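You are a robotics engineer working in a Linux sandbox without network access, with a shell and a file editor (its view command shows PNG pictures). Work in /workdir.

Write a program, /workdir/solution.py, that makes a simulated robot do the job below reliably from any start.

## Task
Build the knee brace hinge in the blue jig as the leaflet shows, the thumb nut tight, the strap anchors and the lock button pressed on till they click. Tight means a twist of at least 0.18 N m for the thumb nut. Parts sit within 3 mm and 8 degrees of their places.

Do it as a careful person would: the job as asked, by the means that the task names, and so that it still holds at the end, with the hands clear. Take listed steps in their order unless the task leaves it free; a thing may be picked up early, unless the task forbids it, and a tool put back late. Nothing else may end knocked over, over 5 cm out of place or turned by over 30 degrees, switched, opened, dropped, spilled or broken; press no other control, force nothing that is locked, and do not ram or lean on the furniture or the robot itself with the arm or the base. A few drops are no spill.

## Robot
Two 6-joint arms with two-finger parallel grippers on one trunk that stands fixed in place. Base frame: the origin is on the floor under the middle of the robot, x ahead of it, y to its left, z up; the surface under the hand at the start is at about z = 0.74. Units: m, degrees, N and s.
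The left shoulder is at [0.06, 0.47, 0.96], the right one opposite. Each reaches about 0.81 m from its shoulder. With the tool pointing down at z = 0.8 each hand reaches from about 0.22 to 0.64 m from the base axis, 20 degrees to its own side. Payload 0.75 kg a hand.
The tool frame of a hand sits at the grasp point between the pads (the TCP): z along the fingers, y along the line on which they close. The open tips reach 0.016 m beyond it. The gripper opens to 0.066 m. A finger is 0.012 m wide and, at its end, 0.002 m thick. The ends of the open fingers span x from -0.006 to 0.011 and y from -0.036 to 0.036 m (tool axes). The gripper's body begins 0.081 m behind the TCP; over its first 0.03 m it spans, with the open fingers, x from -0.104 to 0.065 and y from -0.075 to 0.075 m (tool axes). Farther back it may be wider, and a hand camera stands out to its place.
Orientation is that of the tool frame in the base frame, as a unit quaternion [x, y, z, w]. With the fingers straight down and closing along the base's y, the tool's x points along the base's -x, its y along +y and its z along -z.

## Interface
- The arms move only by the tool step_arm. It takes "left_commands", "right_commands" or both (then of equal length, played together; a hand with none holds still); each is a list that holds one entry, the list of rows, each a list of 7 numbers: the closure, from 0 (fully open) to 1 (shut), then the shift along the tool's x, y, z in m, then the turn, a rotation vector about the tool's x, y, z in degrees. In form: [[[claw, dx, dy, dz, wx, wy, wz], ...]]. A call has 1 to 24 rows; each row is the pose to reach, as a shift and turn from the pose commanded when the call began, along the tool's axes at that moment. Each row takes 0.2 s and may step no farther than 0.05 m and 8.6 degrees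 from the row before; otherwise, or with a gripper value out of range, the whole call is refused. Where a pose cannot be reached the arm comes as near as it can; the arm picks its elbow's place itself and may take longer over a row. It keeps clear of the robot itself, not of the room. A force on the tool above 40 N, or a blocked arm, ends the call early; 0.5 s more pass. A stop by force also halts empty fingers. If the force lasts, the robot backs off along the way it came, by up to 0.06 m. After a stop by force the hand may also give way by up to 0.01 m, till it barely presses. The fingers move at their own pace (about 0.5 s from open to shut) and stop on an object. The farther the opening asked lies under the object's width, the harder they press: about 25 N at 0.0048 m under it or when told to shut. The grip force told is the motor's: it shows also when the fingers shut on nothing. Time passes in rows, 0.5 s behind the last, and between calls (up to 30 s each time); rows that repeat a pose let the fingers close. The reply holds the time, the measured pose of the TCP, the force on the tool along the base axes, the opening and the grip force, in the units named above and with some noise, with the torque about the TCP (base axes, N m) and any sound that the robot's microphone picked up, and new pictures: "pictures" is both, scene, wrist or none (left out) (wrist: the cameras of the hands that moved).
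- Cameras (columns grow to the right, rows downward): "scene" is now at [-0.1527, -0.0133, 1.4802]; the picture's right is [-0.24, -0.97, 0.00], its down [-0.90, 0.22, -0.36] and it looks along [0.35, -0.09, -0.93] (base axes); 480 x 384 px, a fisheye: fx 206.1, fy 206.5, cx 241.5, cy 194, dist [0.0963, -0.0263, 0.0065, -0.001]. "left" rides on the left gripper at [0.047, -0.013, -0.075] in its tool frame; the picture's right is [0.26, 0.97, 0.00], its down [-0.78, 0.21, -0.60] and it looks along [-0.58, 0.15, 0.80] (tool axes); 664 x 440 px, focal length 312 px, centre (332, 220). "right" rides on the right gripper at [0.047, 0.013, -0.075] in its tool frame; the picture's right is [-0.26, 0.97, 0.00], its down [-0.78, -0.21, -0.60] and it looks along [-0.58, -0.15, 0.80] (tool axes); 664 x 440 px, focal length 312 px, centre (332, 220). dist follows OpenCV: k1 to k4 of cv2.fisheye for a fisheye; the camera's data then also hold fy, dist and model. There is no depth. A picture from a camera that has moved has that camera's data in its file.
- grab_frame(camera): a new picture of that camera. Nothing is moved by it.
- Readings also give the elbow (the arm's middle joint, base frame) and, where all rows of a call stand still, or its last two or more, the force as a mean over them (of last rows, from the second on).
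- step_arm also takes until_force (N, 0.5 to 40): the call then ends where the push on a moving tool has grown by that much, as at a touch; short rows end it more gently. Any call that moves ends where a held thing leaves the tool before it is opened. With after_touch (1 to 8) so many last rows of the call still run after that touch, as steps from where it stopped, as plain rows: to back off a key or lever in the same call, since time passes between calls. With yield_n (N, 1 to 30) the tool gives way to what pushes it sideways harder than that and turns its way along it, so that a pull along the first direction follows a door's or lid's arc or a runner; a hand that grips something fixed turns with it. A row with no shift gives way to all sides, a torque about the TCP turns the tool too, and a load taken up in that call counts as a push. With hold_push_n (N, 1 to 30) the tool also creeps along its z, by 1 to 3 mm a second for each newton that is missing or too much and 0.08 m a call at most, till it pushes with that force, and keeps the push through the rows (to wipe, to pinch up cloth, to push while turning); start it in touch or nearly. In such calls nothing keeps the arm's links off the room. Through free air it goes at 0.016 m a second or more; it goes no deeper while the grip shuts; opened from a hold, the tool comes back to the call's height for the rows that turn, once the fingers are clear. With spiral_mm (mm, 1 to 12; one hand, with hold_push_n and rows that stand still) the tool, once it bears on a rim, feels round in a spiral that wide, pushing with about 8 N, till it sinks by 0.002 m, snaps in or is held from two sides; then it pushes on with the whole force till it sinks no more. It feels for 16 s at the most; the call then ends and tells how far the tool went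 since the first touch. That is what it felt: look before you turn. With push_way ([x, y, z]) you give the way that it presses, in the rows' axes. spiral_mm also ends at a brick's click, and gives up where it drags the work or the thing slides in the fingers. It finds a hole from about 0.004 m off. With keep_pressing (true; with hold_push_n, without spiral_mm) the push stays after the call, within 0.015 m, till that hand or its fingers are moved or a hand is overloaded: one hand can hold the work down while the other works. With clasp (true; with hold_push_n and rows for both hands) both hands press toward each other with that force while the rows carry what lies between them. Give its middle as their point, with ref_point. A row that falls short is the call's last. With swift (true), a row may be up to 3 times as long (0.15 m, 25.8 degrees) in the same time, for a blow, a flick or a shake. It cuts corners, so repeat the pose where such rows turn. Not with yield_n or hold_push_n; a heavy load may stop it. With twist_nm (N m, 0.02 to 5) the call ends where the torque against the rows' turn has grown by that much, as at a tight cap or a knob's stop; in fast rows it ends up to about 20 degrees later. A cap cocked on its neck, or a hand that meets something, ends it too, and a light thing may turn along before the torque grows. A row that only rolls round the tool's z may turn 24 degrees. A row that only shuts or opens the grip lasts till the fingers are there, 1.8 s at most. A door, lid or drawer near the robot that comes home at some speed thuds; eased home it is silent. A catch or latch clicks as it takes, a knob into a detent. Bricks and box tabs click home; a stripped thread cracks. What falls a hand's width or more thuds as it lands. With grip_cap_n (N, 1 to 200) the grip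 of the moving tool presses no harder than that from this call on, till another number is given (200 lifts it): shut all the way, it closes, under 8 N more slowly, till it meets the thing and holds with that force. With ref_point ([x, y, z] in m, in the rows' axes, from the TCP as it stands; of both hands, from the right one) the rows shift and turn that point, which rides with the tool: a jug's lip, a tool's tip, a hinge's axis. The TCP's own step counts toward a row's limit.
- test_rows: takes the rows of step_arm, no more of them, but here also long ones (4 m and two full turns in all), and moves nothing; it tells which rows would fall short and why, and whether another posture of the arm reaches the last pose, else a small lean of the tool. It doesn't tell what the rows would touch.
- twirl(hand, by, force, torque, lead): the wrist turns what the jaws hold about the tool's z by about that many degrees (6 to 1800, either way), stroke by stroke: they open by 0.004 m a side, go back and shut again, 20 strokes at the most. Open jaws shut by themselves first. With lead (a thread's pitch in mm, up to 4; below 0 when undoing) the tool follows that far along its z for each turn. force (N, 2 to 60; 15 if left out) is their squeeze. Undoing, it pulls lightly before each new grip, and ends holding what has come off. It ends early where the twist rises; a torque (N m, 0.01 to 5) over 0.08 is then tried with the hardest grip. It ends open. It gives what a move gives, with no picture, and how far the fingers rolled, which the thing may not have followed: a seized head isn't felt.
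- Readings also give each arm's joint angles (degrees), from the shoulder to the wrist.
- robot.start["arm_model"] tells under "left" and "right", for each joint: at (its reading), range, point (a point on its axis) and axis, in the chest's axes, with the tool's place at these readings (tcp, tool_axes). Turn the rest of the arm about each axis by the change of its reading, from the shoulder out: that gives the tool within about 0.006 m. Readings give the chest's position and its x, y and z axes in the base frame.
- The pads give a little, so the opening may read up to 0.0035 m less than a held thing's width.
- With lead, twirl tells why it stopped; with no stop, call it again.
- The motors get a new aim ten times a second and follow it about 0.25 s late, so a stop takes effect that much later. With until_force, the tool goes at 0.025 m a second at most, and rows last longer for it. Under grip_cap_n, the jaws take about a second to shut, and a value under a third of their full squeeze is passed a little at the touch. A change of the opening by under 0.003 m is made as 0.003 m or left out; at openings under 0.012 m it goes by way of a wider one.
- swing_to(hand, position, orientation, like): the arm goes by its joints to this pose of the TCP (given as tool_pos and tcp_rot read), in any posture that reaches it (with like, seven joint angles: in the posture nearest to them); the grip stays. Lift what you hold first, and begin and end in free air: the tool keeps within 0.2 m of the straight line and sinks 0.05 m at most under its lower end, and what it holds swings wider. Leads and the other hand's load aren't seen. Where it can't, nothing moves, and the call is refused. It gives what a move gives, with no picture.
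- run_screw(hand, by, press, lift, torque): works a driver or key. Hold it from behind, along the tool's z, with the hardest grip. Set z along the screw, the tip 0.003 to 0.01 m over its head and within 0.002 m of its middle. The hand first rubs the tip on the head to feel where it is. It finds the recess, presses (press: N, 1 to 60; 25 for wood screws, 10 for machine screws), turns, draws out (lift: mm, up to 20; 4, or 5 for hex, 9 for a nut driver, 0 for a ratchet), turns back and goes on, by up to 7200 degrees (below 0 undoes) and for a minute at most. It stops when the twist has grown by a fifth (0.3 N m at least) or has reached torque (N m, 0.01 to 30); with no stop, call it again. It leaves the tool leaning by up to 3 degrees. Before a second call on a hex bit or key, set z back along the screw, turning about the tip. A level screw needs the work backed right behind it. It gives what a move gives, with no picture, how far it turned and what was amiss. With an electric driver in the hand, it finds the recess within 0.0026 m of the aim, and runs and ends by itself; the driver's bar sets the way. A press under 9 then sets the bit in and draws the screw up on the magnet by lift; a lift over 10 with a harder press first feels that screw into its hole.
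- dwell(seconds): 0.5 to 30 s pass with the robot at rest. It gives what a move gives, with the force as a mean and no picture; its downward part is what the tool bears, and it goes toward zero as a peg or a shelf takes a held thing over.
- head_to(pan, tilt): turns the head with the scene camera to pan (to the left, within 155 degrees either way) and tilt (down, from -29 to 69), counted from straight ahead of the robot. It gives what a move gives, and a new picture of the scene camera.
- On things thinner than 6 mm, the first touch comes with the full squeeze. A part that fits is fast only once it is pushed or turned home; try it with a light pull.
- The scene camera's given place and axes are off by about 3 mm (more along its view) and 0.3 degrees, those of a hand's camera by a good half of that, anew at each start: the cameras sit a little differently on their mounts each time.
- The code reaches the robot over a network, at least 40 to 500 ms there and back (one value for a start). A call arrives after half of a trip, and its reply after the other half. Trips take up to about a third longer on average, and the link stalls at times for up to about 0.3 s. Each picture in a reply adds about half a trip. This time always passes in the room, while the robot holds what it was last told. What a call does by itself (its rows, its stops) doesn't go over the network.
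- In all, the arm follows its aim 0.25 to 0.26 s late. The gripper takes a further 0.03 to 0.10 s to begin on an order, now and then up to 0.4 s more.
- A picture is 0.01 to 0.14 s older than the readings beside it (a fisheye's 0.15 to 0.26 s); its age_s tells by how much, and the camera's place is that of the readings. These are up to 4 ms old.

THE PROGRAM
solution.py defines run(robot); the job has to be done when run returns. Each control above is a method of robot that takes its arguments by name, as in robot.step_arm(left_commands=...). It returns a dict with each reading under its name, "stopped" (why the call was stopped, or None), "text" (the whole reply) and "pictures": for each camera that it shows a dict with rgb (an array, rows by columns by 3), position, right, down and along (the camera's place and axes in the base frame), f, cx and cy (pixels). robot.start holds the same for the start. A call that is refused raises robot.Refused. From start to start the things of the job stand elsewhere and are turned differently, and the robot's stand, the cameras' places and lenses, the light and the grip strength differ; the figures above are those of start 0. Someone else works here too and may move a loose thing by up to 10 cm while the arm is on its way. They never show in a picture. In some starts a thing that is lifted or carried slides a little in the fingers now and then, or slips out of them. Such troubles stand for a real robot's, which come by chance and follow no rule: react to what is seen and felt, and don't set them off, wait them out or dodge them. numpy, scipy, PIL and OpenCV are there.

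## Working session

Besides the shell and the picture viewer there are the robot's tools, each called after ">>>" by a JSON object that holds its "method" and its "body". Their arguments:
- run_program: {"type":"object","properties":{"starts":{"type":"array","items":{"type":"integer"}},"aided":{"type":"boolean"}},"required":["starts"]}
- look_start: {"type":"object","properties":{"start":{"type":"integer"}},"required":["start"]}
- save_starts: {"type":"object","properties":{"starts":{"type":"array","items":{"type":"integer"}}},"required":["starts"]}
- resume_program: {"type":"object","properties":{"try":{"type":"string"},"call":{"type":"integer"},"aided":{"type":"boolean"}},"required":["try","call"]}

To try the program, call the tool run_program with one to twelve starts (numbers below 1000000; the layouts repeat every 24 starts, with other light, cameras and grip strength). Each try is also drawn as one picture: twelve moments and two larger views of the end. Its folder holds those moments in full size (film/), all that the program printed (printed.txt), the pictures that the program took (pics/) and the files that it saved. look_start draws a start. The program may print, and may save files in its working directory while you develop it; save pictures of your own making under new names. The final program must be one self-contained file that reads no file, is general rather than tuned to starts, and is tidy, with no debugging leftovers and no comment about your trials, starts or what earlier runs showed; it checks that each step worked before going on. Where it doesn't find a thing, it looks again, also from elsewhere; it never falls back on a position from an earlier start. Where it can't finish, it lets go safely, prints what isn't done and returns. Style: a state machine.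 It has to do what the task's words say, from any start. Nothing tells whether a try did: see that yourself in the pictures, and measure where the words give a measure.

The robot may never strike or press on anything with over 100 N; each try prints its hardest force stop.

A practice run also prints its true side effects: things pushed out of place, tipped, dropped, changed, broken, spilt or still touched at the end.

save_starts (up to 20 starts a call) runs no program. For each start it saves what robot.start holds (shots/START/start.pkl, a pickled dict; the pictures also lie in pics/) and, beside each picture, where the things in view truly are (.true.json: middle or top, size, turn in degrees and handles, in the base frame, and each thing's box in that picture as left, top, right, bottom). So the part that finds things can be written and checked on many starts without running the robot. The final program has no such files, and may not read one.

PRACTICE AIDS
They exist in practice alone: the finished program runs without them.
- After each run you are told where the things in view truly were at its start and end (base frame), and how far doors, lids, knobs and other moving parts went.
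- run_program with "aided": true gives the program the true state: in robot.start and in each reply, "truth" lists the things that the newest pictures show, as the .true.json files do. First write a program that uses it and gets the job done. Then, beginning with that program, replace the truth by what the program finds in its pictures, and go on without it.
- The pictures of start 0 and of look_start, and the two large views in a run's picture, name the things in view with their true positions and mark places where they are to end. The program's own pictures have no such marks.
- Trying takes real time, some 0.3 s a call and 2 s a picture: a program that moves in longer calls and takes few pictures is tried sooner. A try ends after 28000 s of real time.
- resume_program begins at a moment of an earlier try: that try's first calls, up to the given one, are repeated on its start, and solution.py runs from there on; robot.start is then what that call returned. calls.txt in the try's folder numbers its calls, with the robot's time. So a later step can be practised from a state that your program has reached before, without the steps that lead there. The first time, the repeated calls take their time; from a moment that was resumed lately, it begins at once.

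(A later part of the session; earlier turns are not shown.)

```bash
cd /workdir && grep -v "  ? \| jig \| tray " runs/021_start3/log.txt | sed 's/ d \[[^]]*\]//; s/ | seen/ /; s/ open [0-9.]*$//' | cut -c1-150 | awk 'NR>150' | awk '{n=substr($1,2)+0; if(n==0) n=$2+0} n>=895 || /stroke|turned/' | head -175; stat -c '%y %n' runs/021_start3/snap/* | sort | awk '{print substr($2,1,8), $4}' | sed 's/runs.*snap.//' | tr '\n' ' '
```

```text
[865 1375.7]   turned twist 0.09 [-0.09, -0.06, 0.07]: miss [0.3 1.3 1.5] [ 0.2 -0.1  0.1] F [-2. -4.  0.]
[868 1380.6]   stroke 16 height 55.9 twist -0.04: miss [-0.1 -0.4  1.9] [-0.   0.1 -0.1] F [-4.  4.  1.]
[870 1386.8]   turned twist 0.09 [0.0, -0.06, 0.05]: miss [-0.3  2.3  1. ] [ 0.2 -0.1  0.1] F [-3. -4.  0.]
[873 1391.7]   stroke 17 height 55.7 twist -0.06: miss [-0.3 -0.9 -0.7] [-0.2  0.  -0.2] F [-3.  4.  1.]
[875 1397.9]   turned twist 0.11 [-0.03, -0.07, 0.08]: miss [-0.   2.2  0.2] [ 0.3  0.2 -0.1] F [-3. -3.  0.]
[878 1402.8]   stroke 18 height 55.4 twist -0.09: miss [-0.9 -0.9 -0. ] [-0.  -0.1 -0.1] F [-4.  5.  1.]
[880 1408.8]   turned twist 0.10 [-0.06, -0.04, 0.07]: miss [-1.1  2.1 -0. ] [0.3 0.  0.2] F [-3. -4. -0.]
[883 1413.6]   stroke 19 height 55.1 twist -0.06: miss [-1.   0.1  0.8] [-0.1  0.1  0.1] F [-4.  4.  0.]
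[885 1419.7]   turned twist 0.12 [-0.01, -0.04, 0.07]: miss [-0.8  2.9  1.3] [ 0.2 -0.   0.2] F [-4. -5.  1.]
[888 1424.7]   stroke 20 height 54.5 twist -0.04: miss [0.1 0.3 0.7] [ 0.1  0.1 -0.1] F [-1.  3.  2.]
[890 1431.1]   turned twist 0.13 [0.0, -0.01, 0.08]: miss [-0.1  2.2  0.6] [ 0.1  0.1 -0.1] F [-5. -6.  1.]
[893 1436.0]   stroke 21 height 54.6 twist -0.09: miss [-0.6 -1.   0.4] [ 0.  0. -0.] F [-3.  4.  0.]
[895 1442.2]   turned twist 0.11 [-0.05, -0.07, 0.08]: miss [-0.8  1.8  1.4] [0.2 0.1 0.3] F [-3. -3.  1.]
[896 1443.6] opened twist 0.07
[898 1447.1]   left nut 0.78 n61 s 2  [593.4  16.2 794.4] true [0.592, 0.011] foot 0.794 yaw 39.0 tilt 0
[898 1447.1]   stroke 22 height 54.4 twist -0.06: miss [-1.  -0.6 -0.2] [-0.   0.2  0.1] F [-4.  4.  1.]
[899 1449.7]   gripped 9 force 8.1 twist 0.00: miss [-0.5 -0.9  0.2] [-0.3  0.1  0.4] F [-2.  3.  0.]
[900 1453.3]   turned twist 0.14 [-0.04, -0.07, 0.11]: miss [-0.2  1.9  1.2] [-0.  -0.   0.3] F [-3. -4.  1.]
[901 1454.5] opened twist 0.07
[903 1458.0]   left nut 0.79 n62 s 0  [593.6  15.9 794. ] true [0.592, 0.01] foot 0.794 yaw -39.0 tilt 0
[903 1458.0]   stroke 23 height 54.0 twist -0.08: miss [ 0.1 -0.7  0.2] [-0.2 -0.  -0.2] F [-3.  6.  1.]
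[904 1460.5]   gripped 9 force 8.5 twist -0.00: miss [ 0.7 -0.3  0.6] [-0.3 -0.1  0.3] F [-3.  4.  0.]
[905 1464.0]   turned twist 0.08 [0.07, -0.04, 0.04]: miss [-0.2  1.6  1.2] [0.2 0.  0.1] F [-3. -5.  1.]
[906 1465.4] opened twist -0.00
[908 1469.0]   left nut 0.77 n61 s 0  [593.8  16.  793.6] true [0.592, 0.01] foot 0.793 yaw -117.0 tilt 0
[908 1469.0]   stroke 24 height 53.7 twist -0.08: miss [-0.2 -0.5  0.9] [-0.1 -0.1 -0.1] F [-3.  5.  2.]
[909 1471.8]   gripped 9 force 7.0 twist -0.03: miss [-0.3 -0.3  0.4] [-0.2  0.   0.4] F [-2.  5.  1.]
[910 1475.4]   turned twist 0.08 [-0.03, -0.08, 0.05]: miss [-1.1  1.4  1.2] [ 0.4 -0.1  0.3] F [-2. -4.  1.]
[911 1476.7] opened twist 0.07
[913 1480.3]   left nut 0.78 n60 s 2  [592.6  16.  793.7] true [0.592, 0.011] foot 0.793 yaw 166.0 tilt 0
[913 1480.3]   stroke 25 height 53.5 twist -0.08: miss [ 0.9 -0.1 -0.3] [-0.2  0.1 -0.2] F [-3.  4.  1.]
[914 1482.9]   gripped 9 force 7.9 twist 0.03: miss [1.9 0.4 0.4] [-0.3 -0.1  0.4] F [-0. -0.  0.]
[915 1486.5]   turned twist 0.10 [-0.05, -0.07, 0.08]: miss [-0.   0.9  1.5] [ 0.5 -0.3  0.1] F [-1. -3. -1.]
[916 1487.8] opened twist 0.06
[918 1491.4]   left nut 0.78 n61 s 0  [593.   16.2 793.9] true [0.592, 0.011] foot 0.793 yaw 85.0 tilt 0
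[918 1491.4]   stroke 26 height 53.8 twist -0.09: miss [ 0.2  0.  -0.7] [-0.2  0.2  0. ] F [-3.  4.  1.]
[919 1493.9]   gripped 9 force 7.8 twist 0.03: miss [ 0.6 -0.6 -1.1] [-0.2 -0.1  0.3] F [-0.  0. -0.]
[920 1497.5]   turned twist 0.24 [-0.06, -0.03, 0.2]: miss [-1.7  2.   0.4] [-0.2  0.   0.3] F [-3. -4.  1.]
[921 1498.8] opened twist -0.02
[923 1502.4]   left nut 0.79 n61 s 1  [593.3  16.2 793.8] true [0.592, 0.011] foot 0.793 yaw 10.0 tilt 0
[923 1502.4]   stroke 27 height 53.8 twist -0.02: miss [-0.6  0.   0.6] [ 0.  -0.1 -0. ] F [-3.  4.  1.]
[924 1505.2]   gripped 9 force 7.4 twist -0.14: miss [0.2 0.  0.3] [-0.1  0.   0.2] F [-3.  5.  1.]
[925 1507.1]   turned twist 0.07 [0.0, 0.02, 0.05]: miss [ 0.  -0.2  2. ] [ 0.1 -0.1 -0. ] F [ 2. -4. -2.]
[926 1508.9]   turned twist 0.12 [0.04, 0.03, 0.11]: miss [1.2 0.4 2.3] [-0.4 -0.1  0.3] F [ 4. -2. -1.]
[927 1510.3]   turned twist 0.16 [-0.05, -0.03, 0.15]: miss [0.9 0.8 2. ] [-0.1 -0.1  0.4] F [ 3. -2. -0.]
[928 1511.7]   turned twist 0.19 [0.08, 0.0, 0.18]: miss [0.6 1.4 2.1] [-0.2 -0.4  0.2] F [ 3. -2. -1.]
[929 1513.0] opened twist 0.02
[931 1515.0]   left nut 0.75 n58 s 2  [594.   15.8 793.6] true [0.592, 0.011] foot 0.793 yaw -1.0 tilt 0
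[931 1515.0]   stroke 28 height 53.6 twist -0.08: miss [-1.4  0.3  0.7] [ 0.  -0.1 -0.1] F [-3.  5.  2.]
[932 1517.7]   gripped 14 force 13.3 twist 0.11: miss [-0.9  0.1  0.5] [-0.2 -0.3  0.1] F [-1.  0.  1.]
[933 1519.0]   turned twist 0.26 [0.0, 0.08, 0.24]: miss [1.3 0.5 2.4] [-0.2 -0.1  0.4] F [ 1. -4.  1.]
[934 1520.4]   turned twist 0.25 [-0.03, -0.01, 0.24]: miss [1.2 1.1 2.2] [-0.3 -0.3  0.6] F [ 2. -3.  0.]
[935 1521.8]   turned twist 0.18 [-0.02, 0.03, 0.17]: miss [1.9 1.3 2.2] [-0.1 -0.3  0.5] F [ 2. -2. -2.]
[936 1523.6]   turned twist 0.01 [0.0, 0.0, 0.0]: miss [2.2 1.  1.7] [ 0.2 -0.2  0.2] F [ 5. -4. -1.]
[937 1524.8] opened twist 0.01
[939 1526.8]   left nut 0.78 n64 s 1  [593.6  16.5 794. ] true [0.592, 0.011] foot 0.793 yaw -10.0 tilt 0
[939 1526.8]   stroke 29 height 53.8 twist -0.04: miss [ 0.8 -0.1 -0.1] [-0.1  0.2 -0. ] F [-3.  4.  1.]
[940 1528.6]   gripped 200 force 29.2 twist 0.11: miss [ 1.6 -0.2 -0.6] [-0.2 -0.1  0.4] F [-0. -2.  1.]
[941 1530.0]   turned twist 0.36 [0.13, 0.06, 0.34]: miss [1.5 0.1 1. ] [-0.2 -0.   0.4] F [ 3. -4. -1.]
[942 1531.4]   turned twist 0.42 [0.12, 0.05, 0.4]: miss [1.5 0.  0.9] [-0.3 -0.2  0.3] F [ 2. -4. -1.]
[943 1532.8]   turned twist 0.38 [0.11, -0.04, 0.37]: miss [1.3 0.4 0.9] [-0.4 -0.3  0.3] F [ 4. -3. -2.]
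[944 1534.1]   turned twist 0.49 [0.0, 0.03, 0.48]: miss [0.9 0.6 0.9] [-0.5 -0.5  0.9] F [ 5. -3. -2.]
[945 1535.5] opened twist 0.00
[947 1537.6]   left nut 0.81 n58 s 0  [593.6  16.3 793.5] true [0.592, 0.011] foot 0.793 yaw -31.0 tilt 0
[947 1537.6]   stroke 30 height 53.5 twist -0.05: miss [ 0.7  0.2 -0.5] [-0.1 -0.1  0.1] F [-4.  6.  1.]
[949 1540.0]   left hub 0.00 n0 s 0  [595.4  15.8 762. ] true [0.6, 0.01] foot 0.762 yaw -92.0 tilt 0
[949 1540.0]   left washer 0.00 n0 s 0
[949 1540.0]   left thigh bar 0.72 n16 s 6  [595.8  15.5 770.7] true [0.592, 0.115] foot 0.771 yaw -90.0 tilt 0
[949 1540.0]   left washer 0.00 n0 s 0
[949 1540.0]   left calf bar 0.00 n0 s 0  [596.2  16.1 778.2] true [0.591, -0.082] foot 0.778 yaw -90.0 tilt 0
[949 1540.0]   left washer 0.00 n0 s 0
[949 1540.0]   left plate 0.85 n11 s 11  [595.3  16.8 785. ] true [0.599, 0.011] foot 0.785 yaw -91.0 tilt 0
[949 1540.0]   left green pin 0.00 n0 s 0  [577.3  25.5 768.3] true [0.574, 0.022] foot 0.768 yaw -79.0 tilt 0
[949 1540.0]   left red pin 0.00 n0 s 0  [576.6   4.2 768. ] true [0.573, 0.0] foot 0.768 yaw -84.0 tilt 0
[949 1540.0]   left nut 0.95 n71 s 7  [593.8  15.7 794.3] true [0.592, 0.011] foot 0.793 yaw -31.0 tilt 0
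[949 1540.0] == choose step 15 cpu 7
[949 1540.0] plan button right cost 2.0 tilt 15 drop 0.0 relay True
[949 1540.0] == pick step 15 cpu 8
[951 1545.8]   right button 0.85 n56 s 1  [ 671.7 -349.2  740.5] true [0.665, -0.355] foot 0.74 yaw -51.0 tilt 0
[952 1548.8]   hover: miss [-2.5 -3.3 13.3] [-0.4 -0.2  0.1] F [-4.  2.  1.]
[953 1548.8]   right button 0.86 n83 s 1  [ 671.7 -349.3  740.7] true [0.665, -0.355] foot 0.74 yaw -51.0 tilt 0
[953 1548.8]   hover: miss [-2.3 -3.  12.7] [-0.4 -0.3  0.2] F [-4.  2.  1.]
[954 1550.4]   glide: miss [-2.1 -1.5  7.8] [-0.4 -0.2  0.2] F [-4.  2.  1.]
[955 1551.5]   glide: miss [-1.5 -0.5  2.4] [-0.3 -0.1  0.2] F [-4.  2.  1.]
[956 1552.5]   glide: miss [-0.8 -0.3  0.9] [-0.3 -0.1  0.1] F [-5.  3.  1.]
[957 1553.5]   glide: miss [ 0.3 -0.   0.6] [-0.3 -0.2  0.1] F [-5.  3.  0.]
[957 1553.5]   grasp: miss [ 0.3 -0.   0.6] [-0.3 -0.2  0.1] F [-5.  3.  0.]
[958 1554.8]   opening 20.7 of 22
[959 1556.6] == set_down step 15 cpu 9
[962 1567.2]   right button 0.96 n72 s 1  [431.2   9.9 774.1] true [0.43, 0.007] foot 0.772 yaw -5.0 tilt 0
[963 1569.6]   hover: miss [ 0.1 -1.7 11.6] [-0.2 -0.5  0.1] F [1. 0. 0.]
[964 1570.8]   glide: miss [-0.7 -1.2  7.2] [-0.2 -0.5  0.1] F [ 0. -1.  1.]
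[965 1572.0]   glide: miss [-0.4 -0.7  2.8] [-0.1 -0.5  0. ] F [ 0. -0.  1.]
[966 1573.0]   glide: miss [ 0.  -0.4  2.2] [-0.2 -0.4  0.1] F [ 0. -0.  5.]
[967 1574.0]   glide: miss [ 0.1 -0.4  2.1] [-0.2 -0.6  0.1] F [-0. -1.  6.]
[968 1575.0]   glide: miss [ 0.1 -0.4  2.1] [-0.2 -0.6  0.1] F [ 2. -1.  6.]
[970 1578.3] == choose step 15 cpu 9
[970 1578.3] plan button left cost 4.8 tilt 35 drop 0.0 relay False
[970 1578.3] == pick step 15 cpu 9
[974 1590.4]   left button 0.97 n68 s 1  [432.6  13.5 747.7] true [0.431, 0.009] foot 0.748 yaw -4.0 tilt 0
[975 1593.5]   hover: miss [0.5 0.1 5.8] [ 0.  -0.2  0.2] F [-3. -3.  1.]
[976 1593.5]   left button 0.82 n80 s 3  [432.5  14.2 747.9] true [0.431, 0.009] foot 0.748 yaw -4.0 tilt 0
[976 1593.5]   hover: miss [ 0.3 -0.9  6.2] [ 0.1 -0.2  0.4] F [-3. -3.  1.]
[977 1595.2]   glide: miss [ 0.3 -0.7  2. ] [ 0.1 -0.2  0.4] F [-1. -2.  0.]
[978 1596.1]   glide: miss [ 0.4  0.2 -0.4] [ 0.1 -0.2  0.4] F [-2. -3.  2.]
[978 1596.1]   grasp: miss [ 0.4  0.2 -0.4] [ 0.1 -0.2  0.4] F [-2. -3.  2.]
[979 1597.5]   opening 20.7 of 22
[980 1599.3] == place step 15 cpu 9
[983 1607.5]   left thigh bar 0.72 n101 s 25  [595.6  16.4 771. ] true [0.592, 0.115] foot 0.771 yaw -90.0 tilt 0
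[983 1607.5]   left button 0.97 n70 s 4  [565.3  67.8 808.2] true [0.565, 0.063] foot 0.808 yaw 91.0 tilt 1
[984 1610.2]   hover: miss [-1.3  0.1  8.2] [-0.  -0.3  0.1] F [-3.  4.  1.]
[985 1610.2]   left thigh bar 0.76 n136 s 1  [594.9  16.3 771.2] true [0.592, 0.115] foot 0.771 yaw -90.0 tilt 0
[985 1610.2]   left button 0.97 n69 s 2  [591.7  71.2 794.3] true [0.592, 0.066] foot 0.794 yaw 91.0 tilt 0
[985 1610.2]   hover: miss [-1.5 -0.1  8.6] [-0.1 -0.2  0.1] F [-3.  4.  1.]
[986 1611.9]   glide: miss [-1.1 -0.3  3.8] [-0.1 -0.1  0.1] F [-3.  4.  0.]
[987 1613.1]   glide: miss [ 0.4 -1.1  1.1] [-0.3 -0.3 -0. ] F [-3.  2.  2.]
[988 1614.1]   glide: miss [ 0.4  0.2 -1.9] [-0.1 -0.1  0.1] F [-5.  3.  0.]
[989 1615.4]   sink 8.6: miss [0.9 0.1 5.3] [-0.2 -0.2  0.1] F [-8.  5.  5.]
[990 1616.5]   sink 5.3: miss [ 0.9 -0.   5.3] [-0.2 -0.2  0.1] F [-7.  5.  5.]
[991 1617.7]   sink 5.3: miss [ 1.  -0.1  5.3] [-0.2 -0.2  0.1] F [-6.  5.  5.]
[992 1617.7]   left button 0.94 n68 s 1  [593.8  71.  780.9] true [0.594, 0.066] foot 0.78 yaw 91.0 tilt 0
[992 1617.7]   entered (-0.6, 0): miss [ 0.4 -0.3  5.8] [0.1 0.  0.4] F [-6.  5.  5.]
[992 1617.7] == press step 15 cpu 10
[993 1620.2]   press 7 way [-0.32  0.19 -0.93]: miss [ 0.6 -2.1  5.8] [-0.1 -0.7  0.3] F [-5.  3.  9.]
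[994 1620.2]   left button 0.90 n63 s 0  [593.8  69.3 780.9] true [0.594, 0.064] foot 0.78 yaw 90.0 tilt 1
[995 1622.7]   press 12 way [-0.32  0.19 -0.93]: miss [ 0.5 -2.1  5.8] [-0.3 -1.1  0.4] F [-7.  4. 14.]
[996 1622.7]   left button 0.90 n63 s 0  [593.8  69.1 780.9] true [0.594, 0.064] foot 0.779 yaw 90.0 tilt 1
[997 1625.1]   press 17 way [-0.32  0.19 -0.93]: miss [ 0.3 -2.3  5.7] [-1.1 -2.1 -0.2] F [-8.  3. 17.]
[998 1625.1]   left button 0.89 n63 s 0  [593.8  69.1 780.8] true [0.594, 0.064] foot 0.779 yaw 90.0 tilt 2
[999 1627.6]   press 22 way [-0.32  0.2  -0.93]: miss [ 0.8 -2.4  5.3] [-2.2 -3.3 -0.4] F [-10.   5.  22.]
[1000 1627.6]   left button 0.89 n62 s 1  [593.8  69.1 780.8] true [0.594, 0.064] foot 0.779 yaw 90.0 tilt 2
[1001 1630.1]   press 28 way [-0.31  0.21 -0.93]: miss [ 2.5 -1.7 -0.3] [-2.2 -2.9 -0.7] F [-5.  4. 26.]
[1002 1630.1]   left button 0.50 n34 s 18  [595.2  68.8 775.2] true [0.594, 0.065] foot 0.773 yaw 89.0 tilt 17
[1002 1630.1] == release step 15 cpu 11
[1006 1636.8]   left button 0.96 n45 s 28  [593.1  71.1 773.3] true [0.592, 0.065] foot 0.773 yaw 88.0 tilt 0
[1006 1636.8] placed button [True] [-0.6 -0.3 -1.9  0.1  0.3 -1.9]
[1006 1636.8] == choose step 16 cpu 11
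[1006 1636.8] plan anchor left cost 1.4 tilt 15 drop 0.0 relay False
[1006 1636.8] == pick step 16 cpu 11
[1008 1643.0]   left anchor 0.98 n119 s 1  [589.1 454.4 739.9] true [0.59, 0.448] foot 0.74 yaw -94.0 tilt 0
[1009 1646.1]   hover: miss [-0.4 -2.3 11.1] [0.1 0.1 0.2] F [-2. -1.  1.]
[1010 1646.1]   left anchor 0.99 n181 s 1  [589.1 454.3 739.7] true [0.59, 0.448] foot 0.74 yaw -94.0 tilt 0
[1010 1646.1]   hover: miss [-0.3 -2.2 11.3] [0.1 0.  0.1] F [-2. -1.  1.]
[1011 1647.7]   glide: miss [ 0.1 -1.8  7.2] [ 0.1 -0.1  0.1] F [-2. -1.  2.]
[1012 1648.8]   glide: miss [ 0.3 -0.3  3.3] [ 0.1 -0.1  0.1] F [-3. -0.  1.]
[1013 1649.8]   glide: miss [ 0.1 -0.1  1.7] [ 0.1 -0.1  0. ] F [-3.  0.  2.]
[1014 1650.8]   glide: miss [0.4 0.1 0.2] [ 0.1 -0.1  0. ] F [-3.  0.  1.]
[1014 1650.8]   grasp: miss [0.4 0.1 0.2] [ 0.1 -0.1  0. ] F [-3.  0.  1.]
[1015 1652.1]   opening 26.9 of 28
[1016 1653.9] == place step 16 cpu 12
[1018 1657.5]   left cuff 0.97 n97 s 33  [593.3 210.9 759.8] true [0.592, 0.205] foot 0.759 yaw -90.0 tilt 0
[1018 1657.5]   left anchor 0.99 n136 s 1  [560.5 209.2 813.3] true [0.56, 0.204] foot 0.813 yaw -90.0 tilt 0
[1019 1660.4]   hover: miss [1.2 0.7 9.2] [ 0.1 -0.2  0.2] F [0. 0. 1.]
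[1020 1660.4]   left cuff 0.92 n22 s 1  [593.5 210.9 759.5] true [0.592, 0.205] foot 0.759 yaw -90.0 tilt 0
[1020 1660.4]   left anchor 0.98 n150 s 0  [594.2 211.6 795.8] true [0.594, 0.206] foot 0.795 yaw -90.0 tilt 1
[1020 1660.4]   hover: miss [1.2 0.7 9.3] [ 0.2 -0.3  0.1] F [0. 0. 1.]
[1021 1662.2]   glide: miss [1.5 0.3 5.3] [ 0.1 -0.4  0.2] F [ 1. -0.  2.]
[1022 1663.4]   glide: miss [ 0.4 -0.9  1.2] [ 0.1 -0.4  0.2] F [ 1. -1.  0.]
[1023 1664.4]   glide: miss [-0.  -0.9 -1.1] [ 0.  -0.4  0. ] F [ 0. -0.  1.]
[1024 1666.5]   hover: miss [ 1.7  0.2 11. ] [-0.2 -0.2  0.2] F [ 1.  0. -0.]
[1025 1667.7]   glide: miss [0.5 0.1 6.6] [-0.2 -0.1  0.2] F [0. 0. 1.]
[1026 1668.8]   glide: miss [ 0.6 -0.   1.6] [-0.2 -0.1  0.1] F [ 1. -1.  1.]
[1027 1669.8]   glide: miss [ 0.6 -0.4 -0.1] [-0.2 -0.1  0.1] F [ 0. -1.  1.]
[1028 1671.4]   sink 11.4: miss [-0.3 -0.2 -0.8] [-0.1 -0.   0.1] F [ 1. -1.  1.]
[1029 1671.4]   left anchor 0.94 n148 s 0  [592.6 210.6 774.4] true [0.592, 0.205] foot 0.774 yaw -90.0 tilt 1
[1029 1671.4]   entered (-0.6, 0): miss [-0.3 -0.3 -0.6] [0.  0.1 0. ] F [ 1. -1.  1.]
[1029 1671.4] == press step 16 cpu 12
[1030 1673.8]   press 7 way [-0.4   0.17 -0.9 ]: miss [ 0.1 -0.5 -2.1] [ 0.  -0.5  0. ] F [ 0. -1.  9.]
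[1031 1673.8]   left anchor 0.93 n146 s 0  [593.1 210.4 773. ] true [0.592, 0.205] foot 0.772 yaw -90.0 tilt 1
[1031 1673.8] == release step 16 cpu 12
[1035 1679.7]   left anchor 0.93 n109 s 17  [592.3 210.7 773.8] true [0.592, 0.205] foot 0.773 yaw -92.0 tilt 0
[1035 1679.7] placed anchor [True] [-1.3 -0.2 -0.6  0.1  0.3 -1.9]
[1035 1679.7] == choose step 17 cpu 12
[1035 1679.7] plan anchor left cost 2.5 tilt 23 drop 0.0 relay False
[1035 1679.7] == pick step 17 cpu 13
22:59:47 725_choose.pkl 22:59:47 725_pick.pkl 23:00:24 736_place.pkl 23:02:40 768_release.pkl 23:03:31 783_screw.pkl 23:34:17 949_choose.pkl 23:34:18 949_pick.pkl 23:34:46 959_set_down.pkl 23:35:30 970_choose.pkl 23:35:31 970_pick.pkl 23:36:07 980_place.pkl 23:37:00 992_press.pkl 23:38:16 1002_release.pkl 23:39:17 1006_choose.pkl 23:39:17 1006_pick.pkl 23:39:58 1016_place.pkl 23:40:37 1029_press.pkl 23:40:53 1031_release.pkl 23:41:16 1035_choose.pkl 23:41:17 1035_pick.pkl 23:41:26 1037_search.pkl 23:41:33 1039_choose.pkl 23:41:33 1039_pick.pkl 23:42:02 1050_place.pkl 23:42:36 1060_press.pkl 23:42:48 1062_release.pkl 23:43:12 1066_choose.pkl 
```

```bash
cd /workdir; ls; ls src dev runs; wc -l src/*.py
```

```text
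dev
pics
runs
shots
solution.py
src
start0
dev:
D.json
armerr.pkl
armerr.py
armerr2.py
ba0.py
base0.py
build.py
colours.py
dyn.py
dyn2.py
dyn3.py
dyn4.py
dyn5.py
dyn6.py
finger.pkl
fit_finger.py
fit_model.py
fixtures.pkl
joints.py
lib.py
mfit.py
models_p.py
mont.py
ov.py
rp.py
state.pkl
sub.py
t_plan.py
t_scene.py
t_start.py
u.py
z_dev.py
zoom.py

runs:
002_start1
003_start0
004_start0
005_start0
006_start0
007_start0
008_start0
009_start0
009_start1
009_start2
010_start0
011_start0
012_start0
012_start1
013_start0
013_start1
013_start2
014_start0
014_start1
014_start2
014_start3
014_start4
014_start5
015_start0
015_start1
015_start2
016_start0
016_start1
016_start2
017_start0
017_start3
018_start0
019_start3
020_start3
021_start3

src:
a_geometry.py
b_models.py
c_vision.py
d_arm_model.py
e_belief.py
f_arm.py
g_scene.py
h_plan.py
i_job.py
  178 src/a_geometry.py
  122 src/b_models.py
  327 src/c_vision.py
   71 src/d_arm_model.py
  155 src/e_belief.py
  252 src/f_arm.py
  155 src/g_scene.py
  159 src/h_plan.py
  303 src/i_job.py
 1722 total
```

```bash
cd /workdir; cat src/a_geometry.py src/f_arm.py
```

```text
import itertools
from collections import namedtuple

import cv2
import numpy as np
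from scipy.spatial import ConvexHull
from scipy.spatial.transform import Rotation

MM = 0.001
DEG = np.pi / 180
TABLE_Z = 0.74
DOWN = np.array([0.0, 0.0, -1.0])
HANDS = ("left", "right")
SIDE = {"left": 1.0, "right": -1.0}


# ---------------------------------------------------------------- poses (4 x 4 matrices)

def turn(vector):
    return cv2.Rodrigues(np.asarray(vector, float))[0]


def turn_vector(matrix):
    return Rotation.from_matrix(matrix).as_rotvec()


def rot_y(angle):
    return turn([0.0, angle, 0.0])


def rot_z(angle):
    return turn([0.0, 0.0, angle])


def pose(position=(0, 0, 0), rotation=None):
    result = np.eye(4)
    result[:3, 3] = position
    if rotation is not None:
        result[:3, :3] = rotation
    return result


def inverse(t):
    return pose(-t[:3, :3].T @ t[:3, 3], t[:3, :3].T)


def apply(t, points):
    return np.asarray(points) @ t[:3, :3].T + t[:3, 3]


def nudge(t, step):
    """Shift by step[:3] and turn by step[3:] about the pose's own origin, in its parent's axes."""
    return pose(t[:3, 3] + step[:3], turn(step[3:]) @ t[:3, :3])


def gap(a, b):
    """The step that nudges b to a."""
    return np.r_[a[:3, 3] - b[:3, 3], turn_vector(a[:3, :3] @ b[:3, :3].T)]


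def shifted(t, shift):
    return pose(t[:3, 3] + shift, t[:3, :3])


def raised(t, height):
    return shifted(t, [0, 0, height])


def swivelled(t, centre, angle):
    """A pose turned about the upright through centre."""
    return pose(centre, rot_z(angle)) @ shifted(t, -centre)


def yaw_of(t):
    return np.arctan2(t[1, 0] - t[0, 1], t[0, 0] + t[1, 1])


def tilt_of(t):
    return np.arccos(np.clip(t[2, 2], -1, 1))


def wrap(angle, period=2 * np.pi):
    return (angle + period / 2) % period - period / 2


def norm(vector):
    return float(np.linalg.norm(vector))


def spread(shift, tilt, yaw=None, height=None):
    """Covariance of a pose step."""
    height = shift if height is None else height
    yaw = tilt if yaw is None else yaw
    return np.diag(np.square([shift, shift, height, tilt, tilt, yaw]))


def lever(arm):
    """Takes a step about one point to the same step about a point that lies arm away."""
    result = np.eye(6)
    result[:3, 3:] = np.cross(np.eye(3), -np.asarray(arm, float))
    return result


def both_halves(rotation):
    """Takes a step into other axes."""
    return np.kron(np.eye(2), rotation)


# ---------------------------------------------------------------- convex solids

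class Solid:
    """A convex piece of a thing. Corners are given in mm."""

    def __init__(self, corners, colour, seen=True):
        self.corners = np.asarray(corners, float) * MM
        self.colour = colour
        self.seen = seen
        hull = ConvexHull(self.corners)
        self.planes = hull.equations[np.unique(hull.equations.round(5), axis=0, return_index=True)[1]]
        self.triangles = self.corners[hull.simplices]

    def skin(self, spacing):
        """Points all over its surface."""
        points = []
        for triangle in self.triangles:
            count = int(np.linalg.norm(triangle - np.roll(triangle, 1, 0), axis=1).max() / spacing * 1.5) + 1
            shares = np.array([(i, j, count - i - j) for i in range(count + 1) for j in range(count + 1 - i)]) / count
            points.append(shares @ triangle)
        points = np.vstack(points)
        return np.vstack([self.corners, points[np.unique(np.rint(points / spacing), axis=0, return_index=True)[1]]])


def ring(radius, x=0.0, y=0.0, sides=None, phase=0.0):
    sides = sides or (12 if radius < 3 else 20 if radius < 8 else 44)
    angles = (np.arange(sides) + phase) * 2 * np.pi / sides
    return np.c_[x + radius * np.cos(angles), y + radius * np.sin(angles)]


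def oblong(length, width, x=0.0, y=0.0, round_=0.0):
    """Outline that is length long along x, with points along long sides so that it can be cut at the camera."""
    a, b = length / 2 - round_, width / 2 - round_
    if round_:
        arc = np.linspace(0, np.pi / 2, 6)
        quarter = np.c_[a + round_ * np.cos(arc), b + round_ * np.sin(arc)]
    else:
        quarter = np.array([[a, b]])
    along_x = [[u, width / 2] for u in np.arange(0, a - 5, 20)] if length > 70 else []
    along_y = [[length / 2, v] for v in np.arange(0, b - 5, 20)] if width > 70 else []
    quarter = np.vstack([quarter, *along_x, *along_y])
    return np.vstack([quarter * s for s in ((1, 1), (1, -1), (-1, 1), (-1, -1))]) + [x, y]


def stack(colour, *levels, seen=True):
    """The solid spanned by outlines at heights."""
    return Solid(np.vstack([np.c_[line, np.full(len(line), z)] for line, z in levels]), colour, seen)


def prism(colour, outline, low, high, seen=True):
    return stack(colour, (outline, low), (outline, high), seen=seen)


def mark(colour, outline, z, layer=1):
    return prism(colour, outline, z, z + 0.03 * layer)


def peg(x, y, radius, low, high, tip, point):
    """A steel pin whose last tip mm taper to the radius point."""
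    sides = len(ring(radius))
    return stack("steel", (ring(radius, x, y), low), (ring(radius, x, y), high - tip), (ring(point, x, y, sides), high))


def fill_hull(image, pixels, value):
    hull = cv2.convexHull(np.clip(pixels * 16, -1e6, 1e6).round().astype(np.int32))
    cv2.fillConvexPoly(image, hull, value, shift=4)


def grown(image, cells):
    return cv2.dilate(image, cv2.getStructuringElement(cv2.MORPH_ELLIPSE, (2 * cells + 1, 2 * cells + 1)))


# ---------------------------------------------------------------- moving soft arms

# The last stretch down to a goal: its height, and how much it slants.
GLIDE, SLANT = 9.6 * MM, 0.17


class Slack:
    """Learns how far from its command each joint comes to rest: sag under weight, and friction against its way."""

    # Per joint, in degrees: sag, sag per N m more than the usual load, friction, friction per N m more.
    USUAL = np.array([[0, 0, 0.22, 0], [1.4, 0.15, 0.78, 0.07], [0.5, 0.15, 0.46, 0.05],
                      [0, 1.1, 0.14, 0], [0.07, 0.4, 0.1, 0], [0, 0, 0.27, 0]]) * DEG
    DOUBT = np.array([[0.03, 0, 0.06, 0], [0.15, 0.04, 0.1, 0.02], [0.2, 0.2, 0.1, 0.08],
                      [0.08, 0.6, 0.05, 0], [0.1, 0.5, 0.06, 0.1], [0.08, 0, 0.08, 0]]) * DEG
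    LOAD = np.array([0, 8.5, 3.8, 0, 0, 0])

    def __init__(self, hand):
        self.hand = hand
        self.values = np.r_[self.USUAL.ravel(), np.zeros(6)]
        self.cov = np.diag(np.r_[self.DOUBT.ravel() ** 2, np.diag(spread(0.5 * MM, 0.1 * DEG))])

    def terms(self, q, way):
        load = weight_torques(self.hand, q) - self.LOAD
        return (np.eye(6)[:, :, None] * np.c_[np.ones(6), load, -way, -way * load]).reshape(6, 24)

    def command(self, q, way):
        """The pose to command so that the joints, each going its way (1, -1, or 0 for staying), rest at q."""
        return nudge(forward(self.hand, q - self.terms(q, way) @ self.values[:24])[0], -self.values[24:])

    def doubt_command(self, cov):
        self.cov[24:, 24:] += cov

    def learn(self, command, q, way, moved):
        slopes = forward(self.hand, q)[1]
        rows = np.c_[slopes @ self.terms(q, way), np.eye(6)]
        unexplained = np.where(moved, 0.04 * DEG, 1.0 * DEG)
        noise = spread(0.7 * MM, 0.12 * DEG) + slopes * unexplained ** 2 @ slopes.T
        self.doubt_command(spread(0.06 * MM, 0.01 * DEG))
        miss = gap(self.command(q, way), command)
        doubt = rows @ self.cov @ rows.T + noise
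        if miss @ np.linalg.solve(doubt, miss) < 60:
            gain = self.cov @ rows.T @ np.linalg.inv(doubt)
            self.values = self.values + gain @ miss
            self.cov = self.cov - gain @ rows @ self.cov


class Arm:
    WORTH_MOVING = np.array([0.02, 0.04, 0.08, 0.12, 0.1, 0.25]) * DEG
    SOFTNESS = np.array([0.3, 0.15, 0.15, 1.1, 0.4, 1.1])

    def __init__(self, robot, belief, hand):
        self.robot, self.hand = robot, hand
        self.tool = Tool(belief, hand, self.joints_in(robot.start))
        self.camera = Frame(belief, self.tool, camera_mount(hand), spread(1.2 * MM, 0.15 * DEG))
        self.slack = Slack(hand)
        self.command = None
        self.closure = 0.0
        self.opening = robot.start[hand + "_opening"]
        self.reply = robot.start
        self.whites = []

    def joints_in(self, reply):
        tool = pose(reply[self.hand + "_tool_pos"], Rotation.from_quat(reply[self.hand + "_tcp_rot"]).as_matrix())
        return joints_for(self.hand, tool, np.delete(reply[self.hand + "_joint angles"], 2) * DEG + JOINT_ZERO)

    def read(self, reply):
        self.reply = reply
        self.opening = max(0.0, reply[self.hand + "_opening"])
        self.tool.follow(self.joints_in(reply))

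    def shot(self, picture=None):
        picture = picture or self.robot.grab_frame(camera=self.hand)["pictures"][self.hand]
        self.whites.append(table_white(picture["rgb"]))
        usual = np.median(self.whites, 0)
        return Shot(picture, usual * np.clip(self.whites[-1].mean() / usual.mean(), 0.9, 1.1))

    def fingers(self):
        return [(FINGERS[side], pose([0, side * self.opening / 2, 0])) for side in (1, -1)]

    def swing(self, tool):
        """Go by the joints through free air, which also makes the commanded pose known."""
        q = self.tool.joints(tool)
        self.command = self.slack.command(q, np.sign(q - self.tool.q))
        self.read(self.robot.swing_to(hand=self.hand, position=self.command[:3, 3].tolist(),
                                      orientation=Rotation.from_matrix(self.command[:3, :3]).as_quat().tolist()))

    def send(self, commands, **options):
        """Command these poses row by row. Tells why the robot stopped early, or None."""
        rows, before = [], self.command
        for command in commands:
            step = gap(command, before)
            count = int(max(norm(step[:3]) / 0.045, norm(step[3:]) / (7.5 * DEG))) + 1
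            rows += [nudge(before, step * (k + 1) / count) for k in range(count)]
            before = command
        for first in range(0, len(rows), 24):
            steps = [both_halves(self.command[:3, :3].T) @ gap(command, self.command) for command in rows[first:first + 24]]
            table = [[self.closure, *step[:3].round(4).tolist(), *(step[3:] / DEG).round(2).tolist()] for step in steps]
            reply = self.robot.step_arm(**{self.hand + "_commands": [table]}, **options)
            self.command = self.command @ pose(table[-1][1:4], turn(np.multiply(table[-1][4:], DEG)))
            self.read(reply)
            if reply["stopped"]:
                self.command = forward(self.hand, self.tool.q)[0]
                self.slack.doubt_command(spread(3 * MM, 0.5 * DEG))
                return reply["stopped"]
        return None

    def follow(self, path, free=True, **options):
        """Pass through these joint angles, a row each, taking up each joint's friction before it is to move."""
        start = self.tool.q
        way, turned, commands = np.zeros(6), start.copy(), []
        path = [start, *path, path[-1]]
        for k, q in enumerate(path):
            ahead = path[min(k + 2, len(path) - 1)] - turned
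            way = np.where(np.abs(ahead) > self.WORTH_MOVING, np.sign(ahead), way)
            turned = np.where(way * (q - turned) > 0, q, turned)
            commands.append(self.slack.command(turned, way))
        stopped = self.send(commands, **options)
        if free and not stopped:
            moved = (way != 0) & (np.abs(path[-1] - path[max(0, len(path) - 6)]) > 2 * self.WORTH_MOVING)
            self.slack.learn(self.command, self.tool.q, way, moved)
        return stopped

    def line(self, *legs):
        """Joint angles along straight ways, each given as (goal, length of a row), easing in and out."""
        start, q, path = self.tool.world(), self.tool.q, []
        for goal, pace in legs:
            step = gap(goal, start)
            for share in eased(max(norm(step[:3]), 0.2 * norm(step[3:])) / pace):
                q = self.tool.joints(nudge(start, step * share), q)
                path.append(q)
            start = goal
        return path

    def slide(self, goal, pace=0.012, free=True, **options):
        return self.follow(self.line((goal, pace)), free, **options)

    def swivel(self, goal, centre, angle, free=True, **options):
        """Swivel the hand by angle about the upright through centre, so as to end at goal."""
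        start, q, path = gap(self.tool.world(), swivelled(goal, centre, -angle)), self.tool.q, []
        for share in np.linspace(0, 1, int(abs(angle) / (7 * DEG)) + 2)[1:]:
            q = self.tool.joints(nudge(swivelled(goal, centre, (share - 1) * angle), start * (1 - share)), q)
            path.append(q)
        return self.follow(path, free, **options)

    def twist(self, centre):
        """The torque on the hand about the upright through centre."""
        arm = self.tool.world()[:3, 3] - centre
        return self.reply[self.hand + "_ft_torque"][2] + np.cross(arm, self.reply[self.hand + "_force"])[2]

    def inlet(self, goal):
        """Two level ways along which the hand can close in on goal while it sinks, with no joint having to turn back."""
        q = self.tool.joints(goal, self.tool.q)
        slopes = forward(self.hand, q)[1]
        rates, levers = np.linalg.pinv(slopes, 0.003)[:, :3], np.linalg.norm(slopes[:3], axis=0)

        def turning_back(ways):
            moves = (DOWN + SLANT * np.array([[1, 1], [0, 0], [2, 0], [0, 2], [2, 2]]) @ ways) @ rates.T * GLIDE
            return (np.clip(-np.sign(moves[0]) * moves, 0, 2 * Slack.USUAL[:, 2]) @ levers).sum()

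        return min((rot_z(-SIDE[self.hand] * q[0]).T[:2] * np.array(signs)[:, None] for signs in SIGNS), key=turning_back)

    def hover(self, goal):
        """Come to rest on the slanting way down to goal, with every joint's friction taken up. Gives the inlet."""
        ways = self.inlet(goal)
        back = -(DOWN + SLANT * ways.sum(0)) * GLIDE
        self.follow(self.line((shifted(goal, 2.2 * back), 0.013), (shifted(goal, back), 0.005)))
        return ways

    def lacking(self, goal, point):
        return apply(goal, point) - apply(self.tool.world(), point)

    def glide(self, goal, point, ways):
        """From a hover, creep until a point of the hand is at its place at goal. Tells how far beside it that ends."""
        for _ in range(5):
            lack = self.lacking(goal, point)
            if lack[2] > -0.9 * MM:
                break
            down = min(-lack[2], 5 * MM)
            level = np.clip(ways @ lack * (0.95 * down / -lack[2]) ** 0.7 * 0.85, 0, 2.5 * SLANT * down) @ ways
            self.creep(down, way=level + DOWN * creep_length(creep_rows(down)))
            LOG("glide", arm=self, goal=goal, point=point)
        return norm(self.lacking(goal, point)[:2])

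    def sink(self, goal, point, way=DOWN):
        """Lower a point of the hand gently to its height at goal. Tells whether it got there."""
        stalls = 0
        while -self.lacking(goal, point)[2] > 1 * MM and stalls < 2:
            before = -self.lacking(goal, point)[2]
            self.creep(before, way=way)
            LOG(f"sink {before / MM:.1f}", arm=self, goal=goal, point=point)
            stalls += -self.lacking(goal, point)[2] > 0.7 * before
        return stalls < 2

    def travel(self, goal, rise):
        """Go by the joints. rise tells for a pose on the way how much higher the hand has to pass."""
        start = self.tool.q
        end = self.tool.joints(goal, start * [1, 1, 1, 0.5, 1, 0.5])
        rows = max(norm(goal[:3, 3] - self.tool.world()[:3, 3]) / 0.026, np.abs(end - start).max() / (5 * DEG))
        path = np.array([start + share * (end - start) for share in [0, *eased(rows)]])
        models = [self.tool.model(q) for q in path]
        rises = np.array([max(0.0, rise(tool)) for tool, _ in models])
        order = np.arange(len(path))
        rises = (rises - 0.012 * np.abs(order - order[:, None])).max(1)
        lifts = np.outer(rises / [slopes[2, 1] for _, slopes in models], [0, 1, 0, 0, 0, 0])
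        up, down = (np.linspace(0, 1, int(rises[k] / 0.012 + 0.7), endpoint=False)[:, None] * lifts[k] for k in (0, -1))
        return self.follow([*(start + up), *(path + lifts), *(end + down[::-1]), end])

    def rise(self, height, pace=0.012, **options):
        return self.slide(raised(self.tool.world(), height), pace, **options)

    def push(self, force, way):
        return dict(hold_push_n=force, push_way=(np.divide(way, norm(way)) @ self.command[:3, :3]).round(3).tolist())

    def creep(self, distance, force=3, way=DOWN):
        """Push along a way for about that far. Unlike a move to a pose, this adds no scatter."""
        rows = creep_rows(distance)
        before, way = forward(self.hand, self.tool.q)[0], np.divide(way, norm(way))
        stopped = self.send([self.command] * rows, **self.push(force, way))
        if not stopped:
            gone, free = gap(forward(self.hand, self.tool.q)[0], before)[:3] @ way, creep_length(rows)
            self.command = shifted(self.command, way * min(free, gone + 3 * MM))
            doubt = np.r_[way, 0, 0, 0] * (0.3 * MM + 0.6 * np.clip(free - gone, 0, force * MM))
            self.slack.doubt_command(np.outer(doubt, doubt))
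        return stopped

    def giving_way(self):
        """The way in which to push so that the soft joints press straight down."""
        slopes = forward(self.hand, self.tool.q)[1][:3]
        return slopes * self.SOFTNESS @ slopes.T @ DOWN

    def open_on_the_way(self, opening):
        self.closure = float(np.clip(1 - opening / FULL_OPENING, 0, 1))

    def grip(self, opening, **options):
        self.open_on_the_way(opening)
        return self.send([self.command] * 2, **options)


def creep_rows(distance):
    return int(np.clip(distance / (3.2 * MM) + 0.85, 1, 24))


def creep_length(rows):
    """How far a push of so many rows goes through free air."""
    return max(1.6, 3.2 * rows - 1.8) * MM


def eased(rows):
    shares = np.linspace(0, 1, int(rows) + 2)[1:]
    return shares ** 2 * (3 - 2 * shares)
```

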